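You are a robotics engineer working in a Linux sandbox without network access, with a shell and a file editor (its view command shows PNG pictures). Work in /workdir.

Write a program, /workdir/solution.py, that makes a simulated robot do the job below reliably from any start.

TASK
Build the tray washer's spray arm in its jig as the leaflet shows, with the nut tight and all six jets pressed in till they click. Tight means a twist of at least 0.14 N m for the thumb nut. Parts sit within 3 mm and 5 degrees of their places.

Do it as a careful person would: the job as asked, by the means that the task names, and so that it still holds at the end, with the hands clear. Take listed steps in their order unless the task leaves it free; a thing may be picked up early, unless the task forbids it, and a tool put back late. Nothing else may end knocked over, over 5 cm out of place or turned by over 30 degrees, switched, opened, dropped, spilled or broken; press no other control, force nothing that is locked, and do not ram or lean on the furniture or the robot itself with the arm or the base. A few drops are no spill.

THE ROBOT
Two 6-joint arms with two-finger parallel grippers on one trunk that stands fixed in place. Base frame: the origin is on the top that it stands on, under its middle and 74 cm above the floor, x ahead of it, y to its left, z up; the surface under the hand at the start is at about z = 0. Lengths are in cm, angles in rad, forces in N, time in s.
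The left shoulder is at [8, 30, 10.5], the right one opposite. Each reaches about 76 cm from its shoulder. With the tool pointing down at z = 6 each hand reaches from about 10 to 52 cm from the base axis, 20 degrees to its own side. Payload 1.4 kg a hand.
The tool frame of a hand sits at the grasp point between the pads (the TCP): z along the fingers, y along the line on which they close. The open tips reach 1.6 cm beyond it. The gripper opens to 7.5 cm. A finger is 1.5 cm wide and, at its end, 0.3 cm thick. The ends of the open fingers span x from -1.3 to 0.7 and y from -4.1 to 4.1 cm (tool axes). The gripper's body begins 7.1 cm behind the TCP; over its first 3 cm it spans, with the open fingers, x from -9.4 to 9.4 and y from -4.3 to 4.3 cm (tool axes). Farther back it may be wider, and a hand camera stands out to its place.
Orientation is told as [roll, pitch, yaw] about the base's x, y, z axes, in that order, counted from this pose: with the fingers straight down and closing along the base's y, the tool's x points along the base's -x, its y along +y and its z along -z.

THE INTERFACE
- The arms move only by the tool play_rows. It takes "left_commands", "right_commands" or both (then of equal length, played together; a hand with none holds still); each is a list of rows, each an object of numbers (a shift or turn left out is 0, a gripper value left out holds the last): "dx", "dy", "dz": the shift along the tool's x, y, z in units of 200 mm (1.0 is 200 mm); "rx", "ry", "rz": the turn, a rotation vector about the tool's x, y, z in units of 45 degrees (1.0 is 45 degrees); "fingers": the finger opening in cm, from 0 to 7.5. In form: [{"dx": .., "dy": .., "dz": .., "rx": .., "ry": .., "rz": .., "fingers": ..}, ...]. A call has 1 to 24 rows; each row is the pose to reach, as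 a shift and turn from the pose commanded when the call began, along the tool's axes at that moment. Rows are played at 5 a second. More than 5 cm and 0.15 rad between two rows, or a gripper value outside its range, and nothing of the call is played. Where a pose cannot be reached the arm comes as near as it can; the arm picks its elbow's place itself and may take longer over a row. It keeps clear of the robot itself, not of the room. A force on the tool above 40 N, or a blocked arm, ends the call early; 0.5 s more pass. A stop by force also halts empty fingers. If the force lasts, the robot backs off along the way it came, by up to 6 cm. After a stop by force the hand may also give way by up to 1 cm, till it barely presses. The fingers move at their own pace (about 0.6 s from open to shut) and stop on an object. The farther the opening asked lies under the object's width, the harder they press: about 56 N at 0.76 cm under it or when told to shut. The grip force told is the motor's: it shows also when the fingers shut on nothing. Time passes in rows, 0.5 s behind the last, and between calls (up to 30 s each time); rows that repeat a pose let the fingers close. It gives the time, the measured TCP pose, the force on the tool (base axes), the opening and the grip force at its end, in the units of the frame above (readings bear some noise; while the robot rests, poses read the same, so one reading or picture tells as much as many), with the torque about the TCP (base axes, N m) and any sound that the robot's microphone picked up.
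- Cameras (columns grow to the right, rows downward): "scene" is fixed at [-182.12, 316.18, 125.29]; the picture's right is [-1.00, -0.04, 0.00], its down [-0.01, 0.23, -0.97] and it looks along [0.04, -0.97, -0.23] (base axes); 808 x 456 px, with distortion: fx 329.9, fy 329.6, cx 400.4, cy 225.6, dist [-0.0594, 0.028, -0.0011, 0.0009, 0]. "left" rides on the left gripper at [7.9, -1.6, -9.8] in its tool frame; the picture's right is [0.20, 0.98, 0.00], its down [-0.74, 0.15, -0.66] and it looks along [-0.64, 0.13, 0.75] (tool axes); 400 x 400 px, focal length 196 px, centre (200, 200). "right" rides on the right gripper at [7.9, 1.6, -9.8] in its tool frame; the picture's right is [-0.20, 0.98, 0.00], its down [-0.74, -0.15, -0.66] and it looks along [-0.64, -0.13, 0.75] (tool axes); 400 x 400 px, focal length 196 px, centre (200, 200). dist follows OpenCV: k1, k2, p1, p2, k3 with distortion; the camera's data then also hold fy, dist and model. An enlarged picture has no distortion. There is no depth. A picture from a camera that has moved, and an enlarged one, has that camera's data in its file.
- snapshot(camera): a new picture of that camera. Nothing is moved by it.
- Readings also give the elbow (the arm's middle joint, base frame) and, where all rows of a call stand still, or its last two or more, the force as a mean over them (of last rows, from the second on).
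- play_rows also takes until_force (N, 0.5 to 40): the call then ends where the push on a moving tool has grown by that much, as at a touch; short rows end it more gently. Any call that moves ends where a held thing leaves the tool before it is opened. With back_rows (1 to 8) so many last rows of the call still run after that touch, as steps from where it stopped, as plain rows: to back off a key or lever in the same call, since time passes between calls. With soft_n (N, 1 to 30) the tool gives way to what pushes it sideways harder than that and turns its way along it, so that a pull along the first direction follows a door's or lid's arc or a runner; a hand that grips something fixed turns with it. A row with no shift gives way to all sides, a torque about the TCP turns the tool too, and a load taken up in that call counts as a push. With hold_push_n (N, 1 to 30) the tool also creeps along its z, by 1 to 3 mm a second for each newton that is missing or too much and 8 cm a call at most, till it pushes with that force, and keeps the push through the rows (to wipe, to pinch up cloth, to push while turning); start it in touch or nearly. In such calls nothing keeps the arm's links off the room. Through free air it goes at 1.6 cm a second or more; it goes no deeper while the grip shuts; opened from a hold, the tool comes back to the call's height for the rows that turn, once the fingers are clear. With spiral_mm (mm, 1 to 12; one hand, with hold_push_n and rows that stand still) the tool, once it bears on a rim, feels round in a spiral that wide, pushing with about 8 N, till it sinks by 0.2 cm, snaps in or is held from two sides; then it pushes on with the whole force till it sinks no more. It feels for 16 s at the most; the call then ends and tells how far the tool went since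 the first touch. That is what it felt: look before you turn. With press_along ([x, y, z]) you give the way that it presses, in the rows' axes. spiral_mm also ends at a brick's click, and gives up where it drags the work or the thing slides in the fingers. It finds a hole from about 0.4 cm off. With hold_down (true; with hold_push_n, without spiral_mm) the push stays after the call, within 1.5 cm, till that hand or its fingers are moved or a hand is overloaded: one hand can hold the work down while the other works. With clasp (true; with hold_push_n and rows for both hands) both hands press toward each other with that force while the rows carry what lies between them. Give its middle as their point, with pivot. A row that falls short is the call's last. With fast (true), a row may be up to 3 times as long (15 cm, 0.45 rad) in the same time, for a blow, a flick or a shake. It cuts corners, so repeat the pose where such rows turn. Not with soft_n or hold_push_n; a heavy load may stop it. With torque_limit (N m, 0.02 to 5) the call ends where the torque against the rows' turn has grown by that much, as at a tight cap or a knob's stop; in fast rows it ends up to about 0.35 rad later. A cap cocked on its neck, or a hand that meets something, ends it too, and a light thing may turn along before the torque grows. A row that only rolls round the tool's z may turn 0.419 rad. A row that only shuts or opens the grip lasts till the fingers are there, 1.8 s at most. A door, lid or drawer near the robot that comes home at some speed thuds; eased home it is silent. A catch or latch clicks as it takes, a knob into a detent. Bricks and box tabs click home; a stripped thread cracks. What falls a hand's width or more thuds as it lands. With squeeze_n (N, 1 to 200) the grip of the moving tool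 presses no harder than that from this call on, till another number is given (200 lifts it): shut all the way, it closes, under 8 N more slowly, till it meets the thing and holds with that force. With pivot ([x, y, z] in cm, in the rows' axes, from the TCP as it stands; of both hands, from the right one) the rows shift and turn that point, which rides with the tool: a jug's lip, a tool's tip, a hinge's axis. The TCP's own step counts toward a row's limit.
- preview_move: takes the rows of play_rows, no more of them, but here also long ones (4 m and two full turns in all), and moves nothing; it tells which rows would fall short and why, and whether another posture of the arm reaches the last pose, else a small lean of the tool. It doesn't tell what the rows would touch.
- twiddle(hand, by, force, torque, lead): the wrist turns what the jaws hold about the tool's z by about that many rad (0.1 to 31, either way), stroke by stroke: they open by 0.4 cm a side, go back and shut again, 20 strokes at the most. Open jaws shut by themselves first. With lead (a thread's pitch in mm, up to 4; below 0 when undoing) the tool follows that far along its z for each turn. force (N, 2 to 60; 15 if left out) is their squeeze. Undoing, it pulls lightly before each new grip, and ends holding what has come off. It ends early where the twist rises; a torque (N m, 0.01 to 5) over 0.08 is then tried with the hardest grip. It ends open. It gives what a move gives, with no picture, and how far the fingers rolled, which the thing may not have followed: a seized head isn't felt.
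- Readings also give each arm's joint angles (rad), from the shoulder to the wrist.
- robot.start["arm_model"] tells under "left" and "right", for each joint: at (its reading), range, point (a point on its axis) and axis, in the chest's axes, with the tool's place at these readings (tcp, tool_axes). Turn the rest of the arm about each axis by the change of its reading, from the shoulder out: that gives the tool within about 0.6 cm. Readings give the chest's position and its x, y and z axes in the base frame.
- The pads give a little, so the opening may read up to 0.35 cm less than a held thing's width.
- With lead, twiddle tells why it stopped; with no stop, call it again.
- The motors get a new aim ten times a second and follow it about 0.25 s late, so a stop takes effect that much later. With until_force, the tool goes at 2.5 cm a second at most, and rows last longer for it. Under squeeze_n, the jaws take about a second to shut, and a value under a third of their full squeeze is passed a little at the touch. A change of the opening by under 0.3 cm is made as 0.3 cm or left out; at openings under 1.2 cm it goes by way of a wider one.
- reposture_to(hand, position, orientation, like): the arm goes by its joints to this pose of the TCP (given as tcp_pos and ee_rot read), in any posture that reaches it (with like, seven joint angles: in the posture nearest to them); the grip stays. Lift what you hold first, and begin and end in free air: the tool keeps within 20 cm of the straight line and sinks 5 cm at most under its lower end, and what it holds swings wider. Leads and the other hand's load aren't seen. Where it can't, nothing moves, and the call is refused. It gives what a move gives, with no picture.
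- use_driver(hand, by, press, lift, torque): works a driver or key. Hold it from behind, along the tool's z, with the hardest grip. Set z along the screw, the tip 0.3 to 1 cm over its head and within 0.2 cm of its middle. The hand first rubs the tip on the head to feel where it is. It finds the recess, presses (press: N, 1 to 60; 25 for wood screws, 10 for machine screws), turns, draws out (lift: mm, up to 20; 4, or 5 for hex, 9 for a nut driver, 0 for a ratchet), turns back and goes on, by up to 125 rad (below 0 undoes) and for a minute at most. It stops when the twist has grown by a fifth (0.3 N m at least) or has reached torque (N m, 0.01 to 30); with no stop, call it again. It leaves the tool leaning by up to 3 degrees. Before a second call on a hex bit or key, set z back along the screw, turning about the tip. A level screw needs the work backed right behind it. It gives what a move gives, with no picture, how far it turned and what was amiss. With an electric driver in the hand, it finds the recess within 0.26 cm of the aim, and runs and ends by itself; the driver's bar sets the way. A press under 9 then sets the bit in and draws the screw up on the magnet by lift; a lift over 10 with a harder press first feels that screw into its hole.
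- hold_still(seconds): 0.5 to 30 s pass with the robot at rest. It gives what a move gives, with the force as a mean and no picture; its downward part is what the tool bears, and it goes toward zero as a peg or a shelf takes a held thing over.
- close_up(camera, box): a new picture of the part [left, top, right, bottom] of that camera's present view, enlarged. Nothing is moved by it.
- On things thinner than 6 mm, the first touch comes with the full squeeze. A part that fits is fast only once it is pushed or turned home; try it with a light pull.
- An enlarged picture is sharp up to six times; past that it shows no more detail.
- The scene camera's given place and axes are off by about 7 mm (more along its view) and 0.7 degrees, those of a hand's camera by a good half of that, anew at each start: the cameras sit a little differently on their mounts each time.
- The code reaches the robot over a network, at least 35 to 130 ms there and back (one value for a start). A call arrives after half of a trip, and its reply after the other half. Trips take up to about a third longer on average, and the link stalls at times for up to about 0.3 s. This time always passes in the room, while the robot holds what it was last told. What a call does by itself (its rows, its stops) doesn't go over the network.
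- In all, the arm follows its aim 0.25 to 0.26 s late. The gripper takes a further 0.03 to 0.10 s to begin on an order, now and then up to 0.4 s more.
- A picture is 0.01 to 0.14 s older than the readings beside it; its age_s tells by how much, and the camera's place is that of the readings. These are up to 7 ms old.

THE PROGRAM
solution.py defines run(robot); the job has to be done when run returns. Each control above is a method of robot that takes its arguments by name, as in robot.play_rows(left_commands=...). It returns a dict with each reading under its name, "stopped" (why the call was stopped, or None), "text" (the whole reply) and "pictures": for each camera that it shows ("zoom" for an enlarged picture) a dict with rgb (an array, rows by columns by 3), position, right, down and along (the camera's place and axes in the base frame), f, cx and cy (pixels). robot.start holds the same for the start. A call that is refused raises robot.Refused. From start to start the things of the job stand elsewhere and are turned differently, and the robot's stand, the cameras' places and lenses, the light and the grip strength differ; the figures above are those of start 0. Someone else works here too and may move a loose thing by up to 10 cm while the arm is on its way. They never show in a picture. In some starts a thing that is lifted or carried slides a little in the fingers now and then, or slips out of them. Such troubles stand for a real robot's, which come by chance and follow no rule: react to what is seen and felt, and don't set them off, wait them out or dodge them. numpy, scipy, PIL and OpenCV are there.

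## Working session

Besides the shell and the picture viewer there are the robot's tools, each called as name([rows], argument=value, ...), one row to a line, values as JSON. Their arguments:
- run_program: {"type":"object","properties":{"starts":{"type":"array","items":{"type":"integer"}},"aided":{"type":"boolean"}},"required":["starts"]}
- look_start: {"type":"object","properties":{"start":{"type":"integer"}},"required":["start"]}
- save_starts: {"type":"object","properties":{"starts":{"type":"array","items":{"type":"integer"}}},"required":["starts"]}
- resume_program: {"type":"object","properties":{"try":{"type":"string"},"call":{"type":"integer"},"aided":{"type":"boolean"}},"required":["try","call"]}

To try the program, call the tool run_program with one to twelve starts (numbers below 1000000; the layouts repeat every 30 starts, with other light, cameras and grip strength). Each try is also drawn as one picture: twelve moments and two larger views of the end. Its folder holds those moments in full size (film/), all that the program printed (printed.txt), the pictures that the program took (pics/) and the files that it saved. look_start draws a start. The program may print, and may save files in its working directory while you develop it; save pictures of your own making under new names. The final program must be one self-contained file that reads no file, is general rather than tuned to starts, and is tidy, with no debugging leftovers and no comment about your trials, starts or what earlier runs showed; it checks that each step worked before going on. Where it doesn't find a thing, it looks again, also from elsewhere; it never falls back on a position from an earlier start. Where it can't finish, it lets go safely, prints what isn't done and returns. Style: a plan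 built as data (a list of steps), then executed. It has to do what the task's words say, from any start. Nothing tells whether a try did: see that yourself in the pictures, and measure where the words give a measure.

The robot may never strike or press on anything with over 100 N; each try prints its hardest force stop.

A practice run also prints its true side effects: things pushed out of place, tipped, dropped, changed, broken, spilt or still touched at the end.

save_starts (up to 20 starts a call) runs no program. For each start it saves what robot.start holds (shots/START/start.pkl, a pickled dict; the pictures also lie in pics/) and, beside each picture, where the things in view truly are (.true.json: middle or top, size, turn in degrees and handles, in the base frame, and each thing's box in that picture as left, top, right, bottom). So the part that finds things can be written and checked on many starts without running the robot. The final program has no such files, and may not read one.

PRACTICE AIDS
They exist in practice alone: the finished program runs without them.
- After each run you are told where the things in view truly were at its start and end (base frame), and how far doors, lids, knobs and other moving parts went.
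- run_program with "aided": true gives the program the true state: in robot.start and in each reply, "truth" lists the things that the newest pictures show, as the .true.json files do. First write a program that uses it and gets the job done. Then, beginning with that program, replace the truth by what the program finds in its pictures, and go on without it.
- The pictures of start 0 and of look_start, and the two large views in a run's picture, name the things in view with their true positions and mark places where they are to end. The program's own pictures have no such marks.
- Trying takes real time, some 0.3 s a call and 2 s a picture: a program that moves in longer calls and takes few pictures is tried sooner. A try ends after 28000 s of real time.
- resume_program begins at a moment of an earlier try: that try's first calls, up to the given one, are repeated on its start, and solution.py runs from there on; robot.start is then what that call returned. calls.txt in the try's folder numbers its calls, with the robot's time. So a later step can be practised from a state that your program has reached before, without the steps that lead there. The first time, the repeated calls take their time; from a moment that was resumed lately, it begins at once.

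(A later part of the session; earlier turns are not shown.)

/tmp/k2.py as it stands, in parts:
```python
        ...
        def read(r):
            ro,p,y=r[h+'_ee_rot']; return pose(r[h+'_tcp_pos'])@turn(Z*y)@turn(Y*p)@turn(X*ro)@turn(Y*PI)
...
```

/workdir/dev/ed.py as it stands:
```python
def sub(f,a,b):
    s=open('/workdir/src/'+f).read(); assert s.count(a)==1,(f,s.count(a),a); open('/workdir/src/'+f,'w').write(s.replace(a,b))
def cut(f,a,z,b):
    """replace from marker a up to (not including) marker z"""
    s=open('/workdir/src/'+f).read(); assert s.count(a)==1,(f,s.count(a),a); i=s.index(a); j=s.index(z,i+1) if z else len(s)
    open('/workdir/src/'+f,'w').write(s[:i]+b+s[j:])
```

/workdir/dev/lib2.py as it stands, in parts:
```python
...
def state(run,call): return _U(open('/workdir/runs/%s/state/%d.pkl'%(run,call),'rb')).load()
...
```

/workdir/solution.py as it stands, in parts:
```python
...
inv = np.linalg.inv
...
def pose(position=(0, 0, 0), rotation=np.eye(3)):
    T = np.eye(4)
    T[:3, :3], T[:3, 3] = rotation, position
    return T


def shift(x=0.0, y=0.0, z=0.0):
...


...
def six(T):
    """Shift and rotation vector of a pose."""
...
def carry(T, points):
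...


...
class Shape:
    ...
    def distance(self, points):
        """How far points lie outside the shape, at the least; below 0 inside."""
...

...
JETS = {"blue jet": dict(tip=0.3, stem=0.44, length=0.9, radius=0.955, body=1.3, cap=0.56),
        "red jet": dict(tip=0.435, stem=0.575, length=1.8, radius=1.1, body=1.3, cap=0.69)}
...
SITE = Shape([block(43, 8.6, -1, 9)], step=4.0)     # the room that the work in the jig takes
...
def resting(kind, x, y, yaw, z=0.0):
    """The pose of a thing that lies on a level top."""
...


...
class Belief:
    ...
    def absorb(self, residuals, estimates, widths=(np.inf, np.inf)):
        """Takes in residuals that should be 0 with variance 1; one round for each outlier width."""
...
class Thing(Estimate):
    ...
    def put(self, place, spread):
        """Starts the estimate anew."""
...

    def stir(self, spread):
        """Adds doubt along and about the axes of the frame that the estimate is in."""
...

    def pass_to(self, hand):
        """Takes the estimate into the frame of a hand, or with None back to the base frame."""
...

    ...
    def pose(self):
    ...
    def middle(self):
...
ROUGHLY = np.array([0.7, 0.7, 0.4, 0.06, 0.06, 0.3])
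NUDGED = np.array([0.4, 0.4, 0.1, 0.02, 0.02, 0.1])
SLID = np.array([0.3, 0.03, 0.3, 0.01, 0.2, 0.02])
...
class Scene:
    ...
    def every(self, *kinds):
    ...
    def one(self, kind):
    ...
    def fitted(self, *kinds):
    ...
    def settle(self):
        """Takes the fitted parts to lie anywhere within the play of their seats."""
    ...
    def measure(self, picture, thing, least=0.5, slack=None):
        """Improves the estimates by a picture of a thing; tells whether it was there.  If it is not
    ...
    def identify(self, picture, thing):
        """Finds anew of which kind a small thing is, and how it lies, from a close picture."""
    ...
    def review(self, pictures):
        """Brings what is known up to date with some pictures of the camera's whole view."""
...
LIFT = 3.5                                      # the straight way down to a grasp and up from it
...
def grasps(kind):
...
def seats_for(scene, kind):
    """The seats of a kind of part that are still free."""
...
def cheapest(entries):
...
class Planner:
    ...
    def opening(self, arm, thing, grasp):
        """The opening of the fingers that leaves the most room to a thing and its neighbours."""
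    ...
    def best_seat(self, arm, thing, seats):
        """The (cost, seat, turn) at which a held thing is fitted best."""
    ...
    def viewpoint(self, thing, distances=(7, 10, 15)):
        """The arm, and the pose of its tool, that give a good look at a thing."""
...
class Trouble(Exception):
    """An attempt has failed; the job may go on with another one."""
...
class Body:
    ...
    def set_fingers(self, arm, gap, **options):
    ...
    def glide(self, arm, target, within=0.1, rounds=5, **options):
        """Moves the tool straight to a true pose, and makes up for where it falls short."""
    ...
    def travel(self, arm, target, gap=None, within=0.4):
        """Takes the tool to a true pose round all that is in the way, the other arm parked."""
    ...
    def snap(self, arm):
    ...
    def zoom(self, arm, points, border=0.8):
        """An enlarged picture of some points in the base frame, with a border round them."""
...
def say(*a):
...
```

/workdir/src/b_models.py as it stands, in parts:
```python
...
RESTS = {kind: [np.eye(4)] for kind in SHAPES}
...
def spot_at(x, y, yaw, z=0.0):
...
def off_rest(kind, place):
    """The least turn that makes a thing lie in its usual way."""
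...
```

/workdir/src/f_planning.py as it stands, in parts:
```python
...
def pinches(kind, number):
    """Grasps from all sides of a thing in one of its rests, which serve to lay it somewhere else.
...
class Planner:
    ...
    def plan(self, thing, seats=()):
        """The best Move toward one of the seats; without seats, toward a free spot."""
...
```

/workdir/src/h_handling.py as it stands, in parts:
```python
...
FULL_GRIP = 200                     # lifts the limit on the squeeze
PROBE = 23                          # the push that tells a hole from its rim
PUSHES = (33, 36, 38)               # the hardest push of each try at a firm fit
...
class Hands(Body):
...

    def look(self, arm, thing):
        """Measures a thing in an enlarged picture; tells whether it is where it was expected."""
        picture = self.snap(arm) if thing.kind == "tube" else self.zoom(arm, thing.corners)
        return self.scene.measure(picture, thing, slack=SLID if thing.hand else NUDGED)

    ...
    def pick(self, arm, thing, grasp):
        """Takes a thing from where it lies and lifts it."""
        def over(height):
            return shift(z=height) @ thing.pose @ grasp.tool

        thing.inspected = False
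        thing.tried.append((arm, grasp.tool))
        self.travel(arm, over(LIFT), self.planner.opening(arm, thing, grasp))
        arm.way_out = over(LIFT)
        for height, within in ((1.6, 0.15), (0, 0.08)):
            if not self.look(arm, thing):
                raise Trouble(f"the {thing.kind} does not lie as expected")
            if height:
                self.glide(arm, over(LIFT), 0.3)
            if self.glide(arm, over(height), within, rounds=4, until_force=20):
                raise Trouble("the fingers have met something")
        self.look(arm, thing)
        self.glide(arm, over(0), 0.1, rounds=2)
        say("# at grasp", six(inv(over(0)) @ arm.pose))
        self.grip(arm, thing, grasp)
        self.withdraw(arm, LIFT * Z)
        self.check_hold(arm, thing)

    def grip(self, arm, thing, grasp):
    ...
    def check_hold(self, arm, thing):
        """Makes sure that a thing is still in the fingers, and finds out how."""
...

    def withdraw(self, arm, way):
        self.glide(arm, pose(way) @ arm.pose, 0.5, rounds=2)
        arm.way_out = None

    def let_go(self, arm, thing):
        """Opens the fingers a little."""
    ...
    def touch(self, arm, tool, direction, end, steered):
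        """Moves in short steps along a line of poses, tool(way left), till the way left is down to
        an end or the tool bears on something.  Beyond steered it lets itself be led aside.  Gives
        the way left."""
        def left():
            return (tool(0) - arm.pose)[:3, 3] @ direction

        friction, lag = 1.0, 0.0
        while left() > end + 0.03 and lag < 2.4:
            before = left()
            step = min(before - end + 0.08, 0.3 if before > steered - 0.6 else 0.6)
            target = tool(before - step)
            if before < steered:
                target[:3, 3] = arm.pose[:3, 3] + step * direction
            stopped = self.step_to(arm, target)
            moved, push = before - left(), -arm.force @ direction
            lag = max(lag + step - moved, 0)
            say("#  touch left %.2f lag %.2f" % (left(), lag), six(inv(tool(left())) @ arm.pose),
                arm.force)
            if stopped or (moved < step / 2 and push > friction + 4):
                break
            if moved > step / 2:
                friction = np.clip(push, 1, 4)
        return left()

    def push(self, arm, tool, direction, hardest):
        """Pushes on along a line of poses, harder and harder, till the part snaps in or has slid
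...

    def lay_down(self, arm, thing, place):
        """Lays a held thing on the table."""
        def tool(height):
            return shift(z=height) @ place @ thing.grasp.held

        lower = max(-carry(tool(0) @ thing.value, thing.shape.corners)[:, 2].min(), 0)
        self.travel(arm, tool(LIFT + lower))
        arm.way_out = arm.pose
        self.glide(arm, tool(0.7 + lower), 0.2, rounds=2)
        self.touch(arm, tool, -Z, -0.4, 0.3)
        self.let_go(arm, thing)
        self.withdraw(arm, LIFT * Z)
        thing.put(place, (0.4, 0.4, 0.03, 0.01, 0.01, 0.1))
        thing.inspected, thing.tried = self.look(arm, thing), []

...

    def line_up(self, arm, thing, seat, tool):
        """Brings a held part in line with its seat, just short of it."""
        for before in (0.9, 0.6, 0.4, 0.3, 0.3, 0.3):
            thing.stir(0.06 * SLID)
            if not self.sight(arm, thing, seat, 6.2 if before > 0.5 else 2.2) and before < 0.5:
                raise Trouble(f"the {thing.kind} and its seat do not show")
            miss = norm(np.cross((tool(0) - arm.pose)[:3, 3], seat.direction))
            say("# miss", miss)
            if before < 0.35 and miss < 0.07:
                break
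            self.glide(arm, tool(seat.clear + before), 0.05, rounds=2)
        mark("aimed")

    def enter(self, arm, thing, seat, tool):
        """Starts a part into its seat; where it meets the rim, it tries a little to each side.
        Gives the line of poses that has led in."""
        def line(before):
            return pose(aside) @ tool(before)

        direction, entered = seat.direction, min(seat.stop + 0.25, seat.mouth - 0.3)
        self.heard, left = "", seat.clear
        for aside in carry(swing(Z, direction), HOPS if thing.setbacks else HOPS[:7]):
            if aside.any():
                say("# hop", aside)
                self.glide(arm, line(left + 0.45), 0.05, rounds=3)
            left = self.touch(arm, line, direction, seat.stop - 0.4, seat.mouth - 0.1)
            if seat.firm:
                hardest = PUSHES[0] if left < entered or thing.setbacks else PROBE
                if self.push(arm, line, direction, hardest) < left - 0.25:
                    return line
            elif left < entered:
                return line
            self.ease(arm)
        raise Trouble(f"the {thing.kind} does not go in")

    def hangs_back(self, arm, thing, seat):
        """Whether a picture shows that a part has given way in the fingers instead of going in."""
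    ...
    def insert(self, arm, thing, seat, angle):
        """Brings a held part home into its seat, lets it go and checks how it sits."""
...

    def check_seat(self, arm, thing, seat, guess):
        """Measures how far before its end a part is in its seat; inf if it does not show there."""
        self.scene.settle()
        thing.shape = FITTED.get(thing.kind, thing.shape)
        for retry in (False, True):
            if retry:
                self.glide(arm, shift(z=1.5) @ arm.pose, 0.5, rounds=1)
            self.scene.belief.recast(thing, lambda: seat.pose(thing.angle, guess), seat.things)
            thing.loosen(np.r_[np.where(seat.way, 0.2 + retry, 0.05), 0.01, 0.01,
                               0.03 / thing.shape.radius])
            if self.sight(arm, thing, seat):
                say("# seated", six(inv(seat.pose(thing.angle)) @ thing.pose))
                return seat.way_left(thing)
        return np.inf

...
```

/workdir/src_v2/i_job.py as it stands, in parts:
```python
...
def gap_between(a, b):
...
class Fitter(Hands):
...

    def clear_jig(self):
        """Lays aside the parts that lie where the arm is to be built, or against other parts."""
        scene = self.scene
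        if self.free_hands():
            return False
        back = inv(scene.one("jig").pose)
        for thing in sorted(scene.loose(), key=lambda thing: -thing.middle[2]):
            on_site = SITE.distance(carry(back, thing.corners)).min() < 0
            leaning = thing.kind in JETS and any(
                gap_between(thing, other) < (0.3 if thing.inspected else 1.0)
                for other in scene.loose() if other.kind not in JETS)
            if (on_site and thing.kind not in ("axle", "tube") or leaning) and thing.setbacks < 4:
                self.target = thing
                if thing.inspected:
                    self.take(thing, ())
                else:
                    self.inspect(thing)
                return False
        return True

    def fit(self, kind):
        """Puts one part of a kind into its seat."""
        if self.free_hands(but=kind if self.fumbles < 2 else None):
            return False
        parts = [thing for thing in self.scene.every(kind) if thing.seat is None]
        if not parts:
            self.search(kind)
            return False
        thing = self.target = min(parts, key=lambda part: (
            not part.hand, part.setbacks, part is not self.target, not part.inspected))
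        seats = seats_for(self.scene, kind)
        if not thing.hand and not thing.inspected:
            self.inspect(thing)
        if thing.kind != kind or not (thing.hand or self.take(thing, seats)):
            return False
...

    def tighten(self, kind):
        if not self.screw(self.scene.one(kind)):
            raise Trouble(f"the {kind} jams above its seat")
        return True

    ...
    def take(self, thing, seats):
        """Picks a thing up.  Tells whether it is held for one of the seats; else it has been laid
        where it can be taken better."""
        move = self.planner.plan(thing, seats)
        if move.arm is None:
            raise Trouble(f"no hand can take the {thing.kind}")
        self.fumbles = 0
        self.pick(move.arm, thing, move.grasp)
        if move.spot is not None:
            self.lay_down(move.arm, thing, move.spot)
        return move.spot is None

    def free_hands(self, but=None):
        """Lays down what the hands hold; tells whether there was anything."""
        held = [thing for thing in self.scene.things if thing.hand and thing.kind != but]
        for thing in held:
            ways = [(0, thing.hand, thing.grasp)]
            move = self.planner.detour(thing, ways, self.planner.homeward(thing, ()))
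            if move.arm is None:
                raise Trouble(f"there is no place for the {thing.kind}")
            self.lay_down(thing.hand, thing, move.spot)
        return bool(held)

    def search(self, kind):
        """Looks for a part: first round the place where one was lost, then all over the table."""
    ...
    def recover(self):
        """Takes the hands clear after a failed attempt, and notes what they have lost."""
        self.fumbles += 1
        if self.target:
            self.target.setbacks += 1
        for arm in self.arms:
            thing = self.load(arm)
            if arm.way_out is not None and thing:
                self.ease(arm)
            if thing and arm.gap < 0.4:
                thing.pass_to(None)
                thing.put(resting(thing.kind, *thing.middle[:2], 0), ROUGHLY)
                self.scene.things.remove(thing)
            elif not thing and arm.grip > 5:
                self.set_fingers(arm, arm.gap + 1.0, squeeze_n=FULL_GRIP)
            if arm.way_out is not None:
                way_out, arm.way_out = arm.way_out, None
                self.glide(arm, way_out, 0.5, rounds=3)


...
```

```bash
cd /workdir && sed -n '/^class Edges/,$p' src/d_pictures.py; cat dev/lib.py | head -30; cat dev/tr.sh dev/lg.sh
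```

```text
class Edges:
    """The edges of a shape that should show in a picture, at one pose in the camera's frame."""

    def __init__(self, picture, shape, colour, T, blockers):
        self.picture, self.colour = picture, colour
        index, outline = shape.seen_from(inv(T)[:3, 3])
        points = carry(T, shape.points[index])
        keep = picture.inside(picture.project(points), 3) & (points[:, 2] > 2)
        for other, place in blockers:
            back = inv(place)
            keep[keep] = ~other.hides(carry(back, points[keep]), back[:3, 3], 0.06)
        self.index, self.outline, self.points = index[keep], outline[keep], points[keep]
        self.place(shape, T)

    def place(self, shape, T):
        picture, index, R = self.picture, self.index, T[:3, :3]
        points = self.points = carry(T, shape.points[index])
        self.pixels, self.scale = picture.project(points), picture.f / points[:, 2]
        slope = np.concatenate([np.tile(np.eye(2), (len(index), 1, 1)),
                                -points[:, :2, None] / points[:, 2:, None]], axis=2)
        slope = self.scale[:, None, None] * slope @ R
        along = (slope @ shape.tangents[index, :, None])[..., 0]
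        normals = unit(along[:, ::-1] * [-1, 1])
        out = np.sum(normals * (slope @ shape.outward[index, :, None])[..., 0], axis=1)
        self.normals = normals * np.where(out < 0, -1, 1)[:, None]
        self.lengths = shape.lengths[index] * norm(along, axis=1)
        self.motion = np.concatenate([slope, np.cross(shape.points[index, None], slope)], axis=2)
        self.slopes = (self.normals[:, None] @ self.motion)[:, 0]
        self.weights = np.minimum(self.lengths / 8, 1) * np.where(self.outline, 1, 0.6)

    def fitness(self, level, pixels, inner, outer, some=slice(None)):
        """How well the tones on both sides of some pixels suit the shape's colour."""
        fitness = belongs(inner, self.colour)
        if self.colour in ("red", "blue", "yellow"):
            inward = (-0.2 * self.scale[:, None] * self.normals)[some, None]
            deeper = belongs(sample(self.picture.tones(level), pixels + inward), self.colour)
            fitness = np.maximum(fitness, deeper) * (1 - 0.85 * belongs(outer, self.colour))
        return np.where(self.outline[some, None], 0.15 + 0.85 * fitness, 0.7)

    def sweep(self, doubt):
        """Tries poses along the three main ways of the doubt; gives the best step, its level of
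        detail, and steps along the other ways that matter."""
        root = np.linalg.cholesky(doubt + 1e-10 * np.eye(6))
        moves = self.slopes @ root
        spread, ways = np.linalg.eigh(moves.T * self.weights @ moves / self.weights.sum())
        spread, ways = np.sqrt(abs(spread[::-1])), ways[:, ::-1]
        for level in (1, 2, 4, 8):
            counts = np.round(2.5 * spread[:3] / level)
            if np.prod(2 * counts + 1) < 2500 and spread[3] < 2 * level:
                break
        counts = np.minimum(counts, (20, 15, 3))
        grid = np.array(list(itertools.product(*[np.arange(-n, n + 1) for n in counts])))
        grid = grid * np.maximum(level / spread[:3], 2.5 / (counts + 1))
        steps = grid @ (root @ ways[:, :3]).T
        some = slice(None, None, 1 + len(self.index) // 130)
        pixels = self.pixels[some, None] + steps @ self.motion[some].transpose(0, 2, 1)
        across = 1.3 * level * self.normals[some, None]
        inner, outer = (sample(self.picture.tones(level), pixels + s * across) for s in (-1, 1))
        strength = np.tanh(norm(inner - outer, axis=-1) / 0.3)
        strength *= self.fitness(level, pixels, inner, outer, some)
        weights = self.weights[some] / self.weights[some].sum()
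        scores = weights @ strength - 0.008 * np.sum(grid ** 2, axis=1)
        return steps[scores.argmax()], level, 1.6 * (root @ ways).T[2:][spread[2:] > 0.8]

    def search(self, level, reach=4):
        """For each point, the way along its normal to the likeliest edge, and a weight."""
        steps = np.arange(-reach - 2, reach + 3)
        line = self.pixels[:, None] + level * steps[:, None] * self.normals[:, None]
        aside = 1.5 * level * self.normals[:, None, ::-1] * [-1, 1]
        tones = sum(sample(self.picture.tones(level), line + s * aside) for s in (-1, 0, 1)) / 3
        change = norm(tones[:, 2:] - tones[:, :-2], axis=-1)
        before, here, after = change[:, :-2], change[:, 1:-1], change[:, 2:]
        strength = np.tanh(here / 0.2) * (here >= before) * (here > after) * (here > 0.035)
        strength *= self.fitness(level, line[:, 2:-2], tones[:, :-4], tones[:, 4:])
        best = (strength * np.exp(-1.2 * (steps[2:-2] / reach) ** 2)).argmax(1)
        before, here, after, strength = (a[np.arange(len(best)), best]
                                         for a in (before, here, after, strength))
        between_pixels = 0.5 * (before - after) / np.minimum(before - 2 * here + after, -1e-6)
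        return level * (best - reach + np.clip(between_pixels, -0.5, 0.5)), strength


class Fit:
    """A shape fitted to a picture, starting from a pose in the camera's frame and its covariance.

    quality is the share of the expected edges that was found, evidence their length in pixels."""

    def __init__(self, picture, shape, colour, prior, doubt, blockers, start=np.zeros(6)):
        self.pose, self.quality, self.evidence, self.strain = prior @ nudge(start), 0.0, 0.0, 0.0
        edges = Edges(picture, shape, colour, self.pose, blockers)
        self.expected = edges.lengths.sum()
        if self.expected < 30:
            return
        step, first, self.untried = edges.sweep(doubt)
        self.pose = self.pose @ nudge(step)
        stiffness = inv(doubt + 1e-10 * np.eye(6))
        for level in [k for k in (8, 4, 2) if k <= max(first, 2)] + [1, 1]:
            edges = Edges(picture, shape, colour, self.pose, blockers)
            if edges.lengths.sum() < 30:
                return
            for reach in (4, 3):
                ways, strength = edges.search(level, reach)
                J, step, astray = edges.slopes, np.zeros(6), six(inv(prior) @ self.pose)
                for width in (4, 2, 1.2):
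                    misses = ways - J @ step
                    weights = strength * edges.weights / (0.5 * level) ** 2
                    weights = weights / (1 + (misses / (width * level)) ** 2) ** 2
                    self.information = J.T * weights @ J
                    step = np.linalg.solve(self.information + stiffness,
                                           J.T @ (weights * ways) - stiffness @ astray)
                self.pose = self.pose @ nudge(step)
                edges.place(shape, self.pose)
        misses = ways - J @ step
        self.pull = J.T @ (weights * misses)
        found = ramp(strength, 0.1, 0.4) / (1 + (misses / (0.8 + 0.02 * edges.scale)) ** 4)
        self.quality = found @ edges.weights / edges.weights.sum()
        self.evidence = found @ edges.lengths
        self.strain = (astray + step) @ stiffness @ (astray + step)
        self.size = norm(edges.points.std(0))
        self.sight = inv(self.pose) @ np.r_[edges.points.mean(0), 1], inv(self.pose)[:3, 3]

    @classmethod
    def best(cls, *problem):
        """The best of the fits that start from the prior and from poses round it."""
        fits = [cls(*problem)]
        if fits[0].quality:
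            fits += [cls(*problem, sign * step) for step in fits[0].untried for sign in (-1, 1)]
        return max(fits, key=lambda fit: fit.quality - 0.001 * fit.strain)

    def residuals(self):
        """A function of the true pose that is zero if the fit is right, with the model's errors
        allowed for."""
        middle, eye = self.sight[0][:3], self.sight[1]
        ray = (middle - eye) * 0.02 / (1.5 + self.size)
        floor = np.diag([0.015 ** 2] * 3 + [(0.001 + 0.01 / self.size) ** 2] * 3)
        floor[:3, :3] += np.outer(ray, ray)
        lever = np.eye(6)
        lever[:3, 3:] = np.cross(np.eye(3), middle)
        soften = inv(np.eye(6) + self.information @ lever @ floor @ lever.T)
        values, vectors = np.linalg.eigh(soften @ self.information)
        values = np.sqrt(np.maximum(values, 1e-6))
        aim, back = vectors.T @ soften @ self.pull / values, inv(self.pose)
        return lambda T: values * (vectors.T @ six(back @ T)) - aim
import pickle,time,glob,sys,os,json
for f in sorted(glob.glob('/workdir/'+os.environ.get('SRC','src')+'/[a-y]_*.py')): exec(compile(open(f).read(),f,'exec'))
say=print if os.environ.get("V") else lambda *a:0
np.set_printoptions(precision=2,suppress=True,linewidth=200)
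def draw(p,items,sc=1,gamma=.75):
    im=cv2.resize((255*(p.rgb/255.)**gamma).astype(np.uint8),None,fx=sc,fy=sc,interpolation=cv2.INTER_CUBIC)
    for S,T,bl in items:
        e=Edges(p,S,None,T,bl)
        for u in e.pixels: cv2.circle(im,tuple(np.round((u+0.5)*sc-0.5).astype(int)),0 if sc==1 else 1,(0,255,0),-1)
    return im
def save(ims,cols=1,f='/tmp/m.png',size=None):
    ims=[cv2.resize(i,(size,size*i.shape[0]//i.shape[1]),interpolation=cv2.INTER_AREA) if size else i for i in ims]
    while len(ims)%cols: ims.append(0*ims[0])
    cv2.imwrite(f,np.vstack([np.hstack(ims[i:i+cols]) for i in range(0,len(ims),cols)])[:,:,::-1])
def load(run):
    log=pickle.load(open(run+'/log.pkl','rb')); st=log[0][2]; B=Scene(st); A={a.name:a for a in B.arms}
    P=[Picture(A[h],st['pictures'][h]) for h in A]; Zs=[]; truth={}
    for n,kw,r in log:
        if 'left_tcp_pos' in r:
            for a in A.values(): a.note(r)
        for t in r.get('truth',[]): truth[(t['name'],tuple(t['centre']))]=t
        if n in('snapshot','close_up'): (P if n=='snapshot' else Zs).append(Picture(A[kw['camera']],list(r['pictures'].values())[0]))
    return B,A,P,Zs,list(truth.values())

NAMES={'spray tube':'tube','end stopper':'stopper','thumb nut':'nut','jet holder':'holder','bearing ring':'ring'}
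def compare(S,truth):
    out=[]; used=set()
    for t in truth:
        k=NAMES.get(t['name'],t['name']); k='axle' if 'axle' in k else k; c=S.every(k)
        if not c: out.append('MISSING %s %s'%(k,t['centre'])); continue
#!/bin/bash
# tr.sh RUNPREFIX : troubles of all runs
for d in $(ls -d /workdir/runs/$1_start* | sort -t t -k3 -n); do echo "== $(basename $d) hops $(grep -c '# hop' $d/log.txt) picks $(grep -c '# grip' $d/log.txt)"; grep -E "TROUBLE|REPLY [^N]|thud" $d/log.txt | sed -E "s/ # TROUBLE//; s/Trouble\(//; s/\)$//" | awk '{n=$1; $1=""; if($0==p){c++}else{if(p!="")print f p (c>1?" x"c:""); p=$0; f=n; c=1}} END{if(p!="")print f p (c>1?" x"c:"")}' | grep -v -i "torque" | cut -c1-130 | head -${2:-12}; done
#!/bin/bash
# lg.sh RUN FROM [TO] [grep-out pattern]
awk -v a=$2 -v b=${3:-99999} '$1>=a && $1<=b' /workdir/runs/$1/log.txt | grep -v -E "${4:-^$}" | sed -E 's/ +/ /g; s/\[ /[/g; s/ \]/]/g; s/-0\. /0 /g; s/0\. /0 /g; s/ # / /' | cut -c1-150
```

```bash
cd /workdir && diff -q src src_v2; grep -n "held\b" src/*.py | grep -v '"""' | head -20
```

```text
Files src/a_geometry.py and src_v2/a_geometry.py differ
Files src/b_models.py and src_v2/b_models.py differ
Files src/c_estimation.py and src_v2/c_estimation.py differ
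Files src/e_finding.py and src_v2/e_finding.py differ
Files src/f_planning.py and src_v2/f_planning.py differ
src/h_handling.py:68:        say("# grip", thing.kind, arm.gap, grasp.width, six(thing.value @ grasp.held))
src/h_handling.py:73:        self.scene.belief.absorb(lambda: six(thing.value @ grasp.held)[1::2] / (0.03, 0.015, 0.015),
src/h_handling.py:149:            return shift(z=height) @ place @ thing.grasp.held
src/h_handling.py:233:            self.glide(arm, thing.pose @ thing.grasp.held, 0.1, until_force=20)
src/h_handling.py:259:        seat, hold = nut.seat, grasps("nut")[0].held
src/i_job.py:66:            raise Trouble(f"the {kind} cannot be fitted as it is held")
src/i_job.py:95:        held = [thing for thing in self.scene.things if thing.hand and thing.kind != but]
src/i_job.py:96:        for thing in held:
src/i_job.py:102:        return bool(held)
```

```bash
cd /workdir && cat > /tmp/e1.py <<'EOF'
exec(open('/workdir/dev/ed.py').read())
H='h_handling.py'
cut(H,'    def look(self, arm, thing):','    def withdraw(self','''    def look(self, arm, thing, least=0.5):
        """Measures a thing in an enlarged picture; tells whether it is where it was expected."""
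        picture = self.snap(arm) if thing.kind == "tube" else self.zoom(arm, thing.corners)
        return self.scene.measure(picture, thing, least,
                                  lambda: thing.stir(SLID if thing.hand else NUDGED))

    def inspect(self, thing):
        """Takes a close look at how a loose thing lies."""
        scene = self.scene
        arm, tool = self.planner.viewpoint(thing)
        if arm is None:
            scene.things.remove(thing)
            raise Trouble(f"no hand can look at the {thing.kind}")
        self.travel(arm, tool, 6.0)
        scene.review([self.snap(arm)], but=thing)
        if not (self.look(arm, thing) if thing.kind == "tube"
                else scene.identify(self.zoom(arm, thing.corners, 1.8), thing)):
            scene.things.remove(thing)
            raise Trouble(f"the {thing.kind} is not where it seemed to be")
        thing.inspected = True

    def pick(self, arm, thing, grasp):
        """Takes a thing from where it lies and lifts it."""
        def over(height):
            return shift(z=height) @ thing.pose @ grasp.tool

        thing.inspected = False
        thing.tried.append((arm, grasp.tool))
        self.travel(arm, over(LIFT), self.planner.opening(arm, thing, grasp))
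        arm.way_out = over(LIFT)
        if not self.look(arm, thing):
            raise Trouble(f"the {thing.kind} does not lie as expected")
        self.glide(arm, over(LIFT), 0.3)
        for height, within in ((1.6, 0.15), (0, 0.08)):
            if self.glide(arm, over(height), within, rounds=4, until_force=20):
                raise Trouble("the fingers have met something")
            self.look(arm, thing)
        self.glide(arm, over(0), 0.1, rounds=2)
        say("# at grasp", six(inv(over(0)) @ arm.pose))
        self.grip(arm, thing, grasp)
        taken = arm.pose
        self.withdraw(arm, LIFT * Z)
        if grasp.square and not self.has_hold(arm, thing):
            if arm.gap > EMPTY:
                self.set_down(arm, thing, taken, taken @ inv(grasp.tool))
            raise Trouble(f"the {thing.kind} has slipped in the fingers")

    def grip(self, arm, thing, grasp):
        """Shuts the fingers, which centres the thing between them."""
        self.set_fingers(arm, 0)
        if arm.gap < EMPTY:
            raise Trouble(f"the fingers have missed the {thing.kind}")
        width = arm.gap + 0.12
        thing.pass_to(arm)
        say("# grip", thing.kind, arm.gap, grasp.width, six(thing.value @ grasp.tool))
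        thing.grasp = grasp._replace(width=width, square=grasp.square and abs(width - grasp.width) < 0.35)
        if thing.grasp.square:
            thing.stir((0.04, 0.6, 0.04, 0.08, 0.03, 0.4))
            self.scene.belief.absorb(
                lambda: six(thing.value @ grasp.tool)[1::2] / (0.03, 0.015, 0.015), [thing])

    def has_hold(self, arm, thing):
        """Finds out how a thing sits in the fingers; tells whether it is still square in them."""
        thing.stir(0.06 * SLID)
        if not (thing.grasp.square and abs(arm.gap + 0.12 - thing.grasp.width) < 0.35
                and self.look(arm, thing)):
            thing.grasp = thing.grasp._replace(square=False)
            self.scene.fallen.add(thing.kind)
        return thing.grasp.square

''')
sub(H,'PROBE = 23 ','EMPTY = 0.5                         # an opening at which the fingers hold nothing\nPROBE = 23 ')
sub(H,'lag < 2.4:','lag < 1.7:')
cut(H,'    def lay_down(self','    def line_up(self','''    def lay_down(self, arm, thing, spot):
        """Carries a held thing to a spot on the table and lays it down."""
        tool = spot @ thing.grasp.laid
        self.travel(arm, shift(z=LIFT) @ tool)
        self.set_down(arm, thing, tool, tool @ inv(thing.grasp.tool))
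        thing.inspected = off_rest(thing.kind, thing.pose) < 0.1 and self.look(arm, thing, 0.7)
        thing.in_the_way, thing.tried = False, []

    def set_down(self, arm, thing, tool, place):
        """Lowers the tool toward a pose till the held thing bears, lets go and rises again."""
        def over(height):
            return shift(z=height) @ tool

        arm.way_out = arm.pose
        if arm.gap < EMPTY:
            raise Trouble(f"the {thing.kind} has slipped out of the fingers")
        if thing.grasp.square:
            sag = -carry(tool @ thing.value, thing.shape.corners)[:, 2].min()
            self.glide(arm, over(0.7 + max(sag, 0)), 0.2, rounds=2)
        self.touch(arm, over, -Z, -0.4, 0.3)
        self.let_go(arm, thing)
        thing.put(place, (0.4, 0.4, 0.03, 0.01, 0.01, 0.1))
        self.withdraw(arm, LIFT * Z)

    def sight(self, arm, thing, seat, reach=2.2):
        """Measures a part and its seat in one picture; tells whether both were there."""
        reach = max(reach, 0.7 * thing.shape.radius)
        spots = [seat.pose(0, before)[:3, 3] + seat.base.pose[:3, :3] @ side
                 for before in (0, seat.mouth) for side in (reach * X, -reach * X, 2.2 * Y, -2.2 * Y)]
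        picture = self.zoom(arm, np.vstack(spots + [thing.pose[:3, 3]]), 0.3)
        others = seat.things + [t for t in self.scene.fitted("nut", *JETS) if t is not thing]
        found = [self.scene.measure(picture, other) for other in others]
        slack = functools.partial(thing.stir, SLID) if thing.hand else None
        return self.scene.measure(picture, thing, slack=slack) and any(found)

''')
sub(H,'''            if not self.sight(arm, thing, seat, 6.2 if before > 0.5 else 2.2) and before < 0.5:
''','''            wide = before > 0.5 or seat.mouth < seat.clear
            if not self.sight(arm, thing, seat, 6.2 if wide else 2.2) and before < 0.5:
''')
sub(H,'''        Gives the line of poses that has led in."""''','''        Gives the line of poses that has led in, and the way left."""''')
sub(H,'''                if self.push(arm, line, direction, hardest) < left - 0.25:
                    return line
            elif left < entered:
                return line
''','''                pushed = self.push(arm, line, direction, hardest)
                if pushed < left - 0.25:
                    return line, pushed
            elif left < entered:
                return line, left
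''')
cut(H,'''        self.check_hold(arm, thing)
        self.scene.settle()''','    def check_seat','''        if not self.has_hold(arm, thing):
            raise Trouble(f"the {thing.kind} has slipped in the fingers")
        self.scene.settle()
        self.scene.review([self.snap(arm)])
        self.line_up(arm, thing, seat, tool)
        line, left = self.enter(arm, thing, seat, tool)
        for hardest in PUSHES:
            if (seat.firm and (left > 0 or thing.kind in JETS)
                    and self.push(arm, line, seat.direction, hardest) > seat.mouth - 1.2
                    and self.hangs_back(arm, thing, seat)):
                raise Trouble(f"the {thing.kind} is stuck before its seat")
            self.let_go(arm, thing)
            self.withdraw(arm, 2.5 * Z)
            left = self.check_seat(arm, thing, seat, 0 if seat.firm else seat.stop)
            home = "snap" in self.heard if thing.kind in JETS else left < seat.limit
            if home or not seat.firm or left > seat.mouth or hardest == PUSHES[-1]:
                break
            arm.way_out = arm.pose
            self.glide(arm, thing.pose @ thing.grasp.tool, 0.1, until_force=20)
            self.grip(arm, thing, thing.grasp)
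        if not home and not (seat.firm and left < seat.mouth - 0.25):
            thing.stir(ROUGHLY)
            self.scene.fallen.add(thing.kind)
            raise Trouble(f"the {thing.kind} does not sit as it should")
        if not home:
            print(f"A {thing.kind} is in its hole, but it may not be all the way home.")
        thing.seat = seat

''')
sub(H,'grasps("nut")[0].held','grasps("nut")[0].tool')

J='i_job.py'
cut(J,'    def clear_jig(self):','    def tighten(','''    def clear_jig(self):
        """Lays aside the parts that lie where the arm is to be built, or against other parts."""
        loose, back = self.scene.loose(), inv(self.scene.one("jig").pose)
        for thing in loose:
            on_site = SITE.distance(carry(back, thing.corners)).min() < 0
            leaning = thing.kind in JETS and any(
                gap_between(thing, other) < (0.3 if thing.inspected else 1.0)
                for other in loose if other.kind not in JETS)
            thing.in_the_way |= bool(on_site and thing.kind not in ("axle", "tube") or leaning)
        return not (self.free_hands() or self.make_room())

    def fit(self, kind):
        """Puts one part of a kind into its seat."""
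        if self.free_hands(but=kind if self.fumbles < 2 else None) or self.make_room():
            return False
        parts = [thing for thing in self.scene.every(kind) if thing.seat is None]
        if not parts:
            self.search(kind)
            return False
        thing = self.target = min(parts, key=lambda part: (
            not part.hand, part.setbacks, part is not self.target, not part.inspected))
        seats = seats_for(self.scene, kind)
        if not thing.hand and not thing.inspected:
            self.inspect(thing)
        if thing.kind != kind or not (thing.hand or self.take(thing, seats)):
            return False
        cost, seat, angle = self.planner.best_seat(thing.hand, thing, seats)
        if np.isinf(cost):
            self.fumbles = 2
            raise Trouble(f"the {kind} cannot be fitted as it is held")
        self.insert(thing.hand, thing, seat, angle)
        return True

''')
cut(J,'''        if move.arm is None:
            raise Trouble(f"no hand can take''','        self.fumbles = 0','''        if move.arm is None:
            gaps = [(gap_between(thing, other), other) for other in self.scene.loose() if other is not thing]
            gap, neighbour = cheapest(gaps + [(3, None)])
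            if neighbour:
                neighbour.in_the_way = True
            raise Trouble(f"no hand can take the {thing.kind}")
''')
sub(J,'''    def free_hands(self, but=None):
        """Lays down what the hands hold; tells whether there was anything."""
        held = [thing for thing in self.scene.things if thing.hand and thing.kind != but]
''','''    def make_room(self):
        """Works on laying aside a part that is in the way; tells whether there was one."""
        things = [thing for thing in self.scene.loose() if thing.in_the_way and thing.setbacks < 4]
        if things:
            self.target = max(things, key=lambda thing: (thing is self.target, thing.middle[2]))
            if self.target.inspected:
                self.take(self.target, ())
            else:
                self.inspect(self.target)
                self.target.in_the_way = self.target.setbacks > 0
        return bool(things)

    def free_hands(self, but=None):
        """Lays down what the hands hold, but a square part of one kind; tells whether there was any."""
        held = [thing for thing in self.scene.things
                if thing.hand and not (thing.kind == but and thing.grasp.square)]
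''')
sub(J,'''            if thing and arm.gap < 0.4:
                thing.pass_to(None)
                thing.put(resting(thing.kind, *thing.middle[:2], 0), ROUGHLY)
                self.scene.things.remove(thing)
''','''            if thing and arm.gap < EMPTY:
                thing.pass_to(None)
                thing.put(spot_at(*thing.middle[:2], 0) @ RESTS[thing.kind][0], ROUGHLY)
                self.scene.things.remove(thing)
                self.scene.fallen.add(thing.kind)
''')
EOF
python /tmp/e1.py && python dev/build.py && python -m pyflakes solution.py 2>/dev/null | head
```

```text
2376 lines
```

```bash
cd /workdir && cat > /tmp/e2.py <<'EOF'
exec(open('/workdir/dev/ed.py').read())
H='h_handling.py'; J='i_job.py'
sub(H,'''        if grasp.square and not self.has_hold(arm, thing):
            if arm.gap > EMPTY:
                self.set_down(arm, thing, taken, taken @ inv(grasp.tool))
''','''        if arm.gap < EMPTY or grasp.square and not self.has_hold(arm, thing):
            self.set_down(arm, thing, taken, taken @ inv(grasp.tool))
''')
cut(J,'    def clear_jig(self):','    def fit(','''    def clear_jig(self):
        """Lays aside the parts that lie where the arm is to be built, or against other parts."""
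        def on_site(thing):
            return (thing.kind not in ("axle", "tube")
                    and SITE.distance(carry(back, thing.corners)).min() < 0)

        def leans(thing):
            return thing.kind in JETS and any(gap_between(thing, other) < (0.3 if thing.inspected else 1.0)
                                              for other in loose if other.kind not in JETS)

        loose, back = self.scene.loose(), inv(self.scene.one("jig").pose)
        return not (self.free_hands() or self.make_room([t for t in loose if on_site(t) or leans(t)]))

''')
cut(J,'    def make_room(self):','    def free_hands(','''    def make_room(self, things=()):
        """Works on laying aside a part that is in the way of another, or else one of some things;
        tells whether there was any."""
        things = [thing for thing in self.scene.loose()
                  if (thing.in_the_way or thing in things) and thing.setbacks < 4]
        if things:
            thing = self.target = max(things, key=lambda t: (t.in_the_way, t.inspected, t.middle[2]))
            if thing.inspected:
                self.take(thing, ())
            else:
                self.inspect(thing)
        return bool(things)

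''')
EOF
python /tmp/e2.py; python dev/build.py; grep -n "^Grasp" src_v2/f_planning.py; grep -n "Grasp(" src_v2/f_planning.py; bash dev/tr.sh 032 6 | head -70
```

```text
2378 lines
12:Grasp = collections.namedtuple("Grasp", "tool held width cost final")
21:    return Grasp(tool, held, width, cost + 1.5 * lean ** 2 + 3 * abs(askew), final)
== 032_start2 hops 0 picks 19
523 REPLY stopped in row 1 (right hand): the arm was blocked; the commanded pose is now the measured one []
636 REPLY stopped in row 2 (left hand): the arm was blocked; the commanded pose is now the measured one []
942 press a red jet in 'the fingers have missed the red jet'
960 press a red jet in 'the red jet has slipped in the fingers'
960 press a red jet in 'the red jet cannot be fitted as it is held'
== 032_start3 hops 0 picks 8
460 push an end stopper in 'the stopper cannot be fitted as it is held'
475 push an end stopper in 'no hand can look at the stopper'
540 REPLY stopped in row 2 (right hand): the arm was blocked; the commanded pose is now the measured one []
566 push an end stopper in 'no hand can look at the stopper' x8
== 032_start4 hops 3 picks 13
592 REPLY stopped in row 2 (left hand): the force on the tool passed its limit at 40 N (the readings are from after the stop); the
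857 press a blue jet in 'no hand can take the blue jet' x16
== 032_start5 hops 0 picks 18
134 REPLY stopped in row 12 (right hand): the arm was blocked (arm near the robot's body); the commanded pose is now the measured 
134 put the bearing ring over the axle 'the arm was stopped on its way'
499 REPLY stopped in row 2 (right hand): the arm was blocked; the commanded pose is now the measured one []
== 032_start6 hops 5 picks 19
519 REPLY stopped in row 2 (right hand): the arm was blocked; the commanded pose is now the measured one []
== 032_start7 hops 0 picks 13
608 REPLY stopped in row 6 (right hand): the held thing left the tool; the commanded pose is now the measured one ['heard: thud']
608 push an end stopper in 'the arm was stopped on its way'
768 REPLY stopped in row 2 (right hand): the arm was blocked; the commanded pose is now the measured one []
882 press a blue jet in 'the blue jet does not lie as expected'
889 press a blue jet in 'no hand can take the blue jet' x2
907 press a blue jet in 'the blue jet does not lie as expected'
== 032_start8 hops 20 picks 20
110 REPLY stopped in row 19 (left hand): the held thing left the tool; the commanded pose is now the measured one ['heard: thud']
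110 clear the jig 'the arm was stopped on its way'
382 lay the spray tube over the axle 'the tube does not go in'
397 lay the spray tube over the axle 'the tube and its seat do not show'
918 REPLY stopped in row 2 (right hand): the force on the tool passed its limit at 40 N (the readings are from after the stop); th
988 REPLY stopped in row 2 (left hand): the arm was blocked; the commanded pose is now the measured one []
== 032_start9 hops 7 picks 15
261 put the bearing ring over the axle 'the ring does not go in'
261 put the bearing ring over the axle 'a pose is out of reach'
670 REPLY stopped in row 2 (right hand): the force on the tool passed its limit at 40 N (the readings are from after the stop); th
775 REPLY stopped in row 2 (left hand): the arm was blocked; the commanded pose is now the measured one []
836 press a blue jet in 'no hand can take the blue jet' x17
== 032_start10 hops 0 picks 18
130 put the bearing ring over the axle 'the ring does not lie as expected'
133 put the bearing ring over the axle 'the ring has been moved'
473 REPLY stopped in row 2 (right hand): the arm was blocked; the commanded pose is now the measured one []
818 press a red jet in 'the red jet does not lie as expected' x4
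== 032_start11 hops 2 picks 4
60 clear the jig 'the blue jet has been moved' x2
326 put the thumb nut on 'the nut has been moved' x8
== 032_start12 hops 4 picks 22
559 push an end stopper in 'the fingers have missed the stopper' x14
890 push an end stopper in Refused('row 1 steps farther than a row can; nothing moved'
890 push an end stopper in 'the stopper cannot be fitted as it is held'
== 032_start13 hops 0 picks 2
103 set the axle into the jig's pocket 'the axle has slipped in the fingers' x2
120 set the axle into the jig's pocket 'the axle has been moved'
359 set the axle into the jig's pocket 'no hand can look at the axle' x2
```

```bash
cd /workdir && cat >> dev/lib2.py <<'EOF'
def old(run,call):
    B=state(run,call); B.scene.__dict__.setdefault('fallen',set())
    for t in B.scene.things: t.__dict__.setdefault('in_the_way',False)
    return B
def last_state(run,upto=99999): return max(n for n in (int(os.path.basename(f)[:-4]) for f in glob.glob('/workdir/runs/%s/state/*.pkl'%run)) if n<=upto)
EOF
cat > /tmp/t1.py <<'EOF'
exec(open('/workdir/dev/lib2.py').read())
for k in ['axle','ring','nut','stopper','blue jet','red jet','tube']:
    for n in range(len(RESTS[k])):
        t=time.time(); P=pinches(k,n); c=np.array([g.cost for g in P]); w=np.array([g.width for g in P])
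        print(k,n,len(P),'%.1fs'%(time.time()-t),'cost',np.percentile(c,[0,25,50,100]) if len(P) else None,'width',np.percentile(w,[0,50,100]) if len(P) else None,'righting',int((c<6).sum()) if n else '')
EOF
python /tmp/t1.py
```

```text
axle 0 1824 0.4s cost [0.36 1.04 1.35 3.56] width [1.59 1.6  1.6 ] righting 
axle 1 1013 0.4s cost [ 0.9   7.72  8.37 10.66] width [1.5  3.82 6.19] righting 76
ring 0 2688 0.3s cost [0.54 1.11 1.56 3.76] width [3.35 3.39 3.4 ] righting 
ring 1 1752 0.4s cost [ 1.08  7.3   7.99 10.2 ] width [1.2  3.4  3.55] righting 88
nut 0 2688 0.4s cost [0.5  1.03 1.44 3.49] width [3.03 3.03 3.04] righting 
nut 1 2374 0.5s cost [ 1.04  7.39  8.08 10.34] width [1.6  2.82 3.18] righting 94
nut 2 2688 0.5s cost [1.04 2.04 6.76 8.88] width [3.03 3.03 3.04] righting 1008
stopper 0 1816 0.3s cost [0.45 1.68 2.26 4.53] width [1.91 4.8  5.18] righting 
stopper 1 1580 0.4s cost [ 1.45  7.63  8.35 10.75] width [1.64 4.64 5.24] righting 76
stopper 2 1580 0.4s cost [ 1.45  7.63  8.35 10.75] width [1.64 4.64 5.24] righting 76
stopper 3 1816 0.4s cost [ 0.99  3.    7.4  10.07] width [1.91 4.8  5.18] righting 669
stopper 4 2116 0.4s cost [ 1.25  7.54  8.13 10.06] width [1.82 2.33 2.92] righting 62
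blue jet 0 2542 0.4s cost [0.39 1.26 1.68 4.31] width [1.91 2.48 2.83] righting 
blue jet 1 2688 0.5s cost [0.93 1.88 6.63 8.34] width [1.91 1.91 1.91] righting 1008
red jet 0 2180 0.4s cost [0.42 1.44 1.97 4.26] width [2.02 2.89 3.77] righting 
red jet 1 2232 0.5s cost [0.96 2.15 6.78 9.18] width [2.07 2.2  2.2 ] righting 768
tube 0 224 0.3s cost [0.46 1.79 2.54 4.38] width [2.6 2.6 2.6] righting 
```

```bash
cd /workdir && cat > /tmp/t2.py <<'EOF'
exec(open('/workdir/dev/lib2.py').read())
def go(run,upto,kind):
    c=last_state(run,upto); B=old(run,c); S=B.scene; print('==',run,c)
    for t in S.every(kind):
        if t.seat or t.hand: continue
        t0=time.time(); arm,tool=B.planner.viewpoint(t); t1=time.time()
        out=[]
        for sb in (0,3):
            t.setbacks=sb; m=B.planner.plan(t,seats_for(S,kind))
            out.append('sb%d cost %.1f %s'%(sb,m.cost,m.arm and (m.arm.name,'sq' if m.grasp.square else 'pinch w%.1f'%m.grasp.width,None if m.spot is None else m.spot[:2,3].round(0).tolist())))
            if m.arm: break
        print(kind,t.middle,'insp',t.inspected,'view',arm and arm.name,'%.1fs'%(t1-t0),out,'%.1fs'%(time.time()-t1))
go('032_start3',440,'stopper'); go('032_start4',850,'blue jet'); go('032_start7',870,'blue jet'); go('032_start9',830,'blue jet'); go('032_start12',540,'stopper')
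go('032_start11',50,'nut'); go('032_start11',50,'blue jet');go('032_start11',50,'red jet');go('032_start11',50,'stopper')
EOF
python /tmp/t2.py
```

```text
== 032_start3 410
stopper [-1.79 12.28  0.94] insp False view left 0.1s ["sb0 cost 4.9 ('left', 'pinch w4.8', [13.0, 10.0])"] 1.5s
stopper [72.03 27.41  0.94] insp False view left 0.0s ['sb0 cost inf None', "sb3 cost 9.0 ('left', 'pinch w5.1', [47.0, 46.0])"] 0.6s
== 032_start4 837
blue jet [25.94  9.87  0.95] insp False view left 0.1s ["sb0 cost 4.6 ('left', 'pinch w2.8', [33.0, 10.0])"] 1.5s
== 032_start7 853
blue jet [39.89  7.09  0.95] insp False view left 0.1s ["sb0 cost 4.4 ('left', 'pinch w2.7', [22.0, -2.0])"] 1.7s
blue jet [43.14 -5.93  0.95] insp False view right 0.1s ["sb0 cost 11.2 ('right', 'pinch w2.7', [22.0, -7.0])"] 0.8s
== 032_start9 817
blue jet [18.99 43.4   0.95] insp False view left 0.1s ["sb0 cost 4.9 ('left', 'pinch w2.7', [13.0, 57.0])"] 1.0s
blue jet [15.94 49.06  0.95] insp False view left 0.1s ["sb0 cost 4.2 ('left', 'pinch w1.9', [13.0, 54.0])"] 1.3s
blue jet [41.17 54.83  0.95] insp False view left 0.1s ["sb0 cost 2.4 ('left', 'sq', None)"] 0.1s
== 032_start12 537
stopper [6.19 6.14 0.94] insp False view left 0.1s ["sb0 cost 4.8 ('right', 'pinch w4.8', [22.0, 10.0])"] 1.2s
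== 032_start11 0
== 032_start11 0
== 032_start11 0
== 032_start11 0
```

run_program(starts=[11,12], aided=true)

```text
start 11: the program ran to its end; ended at 600 s after 535 calls; force stops 0; side effects: none; picture: runs/033_start11/film.png
truly, at the start (base frame, cm): brass axle middle [13.5, -2.2, 3.4], turned 137.0 degrees; bearing ring middle [20.1, 10.2, 0.6], turned -131.0 degrees; spray tube middle [22.4, 26.0, 1.3], turned 31.0 degrees; end stopper middle [65.0, 49.4, 1.0], turned 93.0 degrees; end stopper middle [33.4, -24.2, 1.0], turned 27.0 degrees; thumb nut middle [33.6, 0.7, 0.8], turned -96.0 degrees; blue jet middle [68.1, 28.0, 1.0], turned 27.0 degrees; blue jet middle [51.8, 21.1, 0.9], turned -75.0 degrees; blue jet middle [48.0, 46.3, 1.0], turned -30.0 degrees; blue jet middle [33.7, 0.6, 2.5], turned -100.0 degrees; red jet middle [45.8, 9.0, 1.1], turned 117.0 degrees; red jet middle [65.4, 35.4, 1.1], turned 176.0 degrees; jet holder middle [54.8, 37.1, 1.2], turned -135.0 degrees; leaflet middle [63.9, 0.1, 13.3], turned -141.0 degrees
truly, at the end (base frame, cm): brass axle middle [36.4, 11.7, 4.6], turned 45.0 degrees; bearing ring middle [36.4, 11.7, 3.2], turned -58.0 degrees; spray tube middle [36.5, 11.7, 5.1], turned -135.0 degrees; end stopper middle [65.0, 49.4, 1.0], turned 93.0 degrees; end stopper middle [33.4, -24.2, 1.0], turned 27.0 degrees; thumb nut middle [33.6, 0.7, 0.8], turned -96.0 degrees; blue jet middle [68.1, 28.0, 1.0], turned 27.0 degrees; blue jet middle [33.1, 24.0, 0.9], turned -31.0 degrees; blue jet middle [48.0, 46.3, 1.0], turned -30.0 degrees; blue jet middle [33.7, 0.6, 2.5], turned -100.0 degrees; red jet middle [45.8, 9.0, 1.1], turned 117.0 degrees; red jet middle [65.4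, 35.4, 1.1], turned 176.0 degrees; jet holder middle [54.8, 37.1, 1.2], turned -135.0 degrees
Stopped, as the nut is not where it seemed to be. Not done: put the thumb nut on; tighten the thumb nut; push an end stopper in; push an end stopper in; press a blue jet in; press a blue jet in; press a blue jet in; press a blue jet in; press a red jet in; press a red jet in; take the hands clear

start 12: the program ran to its end; ended at 1342 s after 1097 calls; force stops 0; side effects: none; picture: runs/033_start12/film.png
truly, at the start (base frame, cm): brass axle middle [29.8, -32.8, 3.4], turned 147.0 degrees; bearing ring middle [43.4, -28.2, 0.6], turned 62.0 degrees; spray tube middle [22.6, 4.5, 1.3], turned -90.0 degrees; blue jet middle [35.0, 22.7, 0.9], turned -82.0 degrees; red jet middle [47.7, 38.1, 1.1], turned 79.0 degrees; jet holder middle [32.3, 31.0, 1.2], turned -82.0 degrees; leaflet middle [60.3, -5.0, 13.3], turned -98.0 degrees
truly, at the end (base frame, cm): brass axle middle [32.5, -0.9, 4.6], turned -180.0 degrees; bearing ring middle [32.6, -1.0, 3.2], turned 154.0 degrees; spray tube middle [32.5, -0.9, 5.1], turned -90.0 degrees; end stopper middle [32.6, 16.3, 5.1], turned 90.0 degrees; thumb nut middle [32.5, -0.9, 7.3], turned -161.0 degrees; blue jet middle [32.5, 4.6, 6.9], turned -136.0 degrees; blue jet middle [32.5, 9.6, 6.9], turned -179.0 degrees; blue jet middle [32.5, -6.4, 6.9], turned -151.0 degrees; red jet middle [32.6, 15.3, 6.4], turned -151.0 degrees; jet holder middle [32.3, 31.1, 1.2], turned -82.0 degrees
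The spray arm is built.
```

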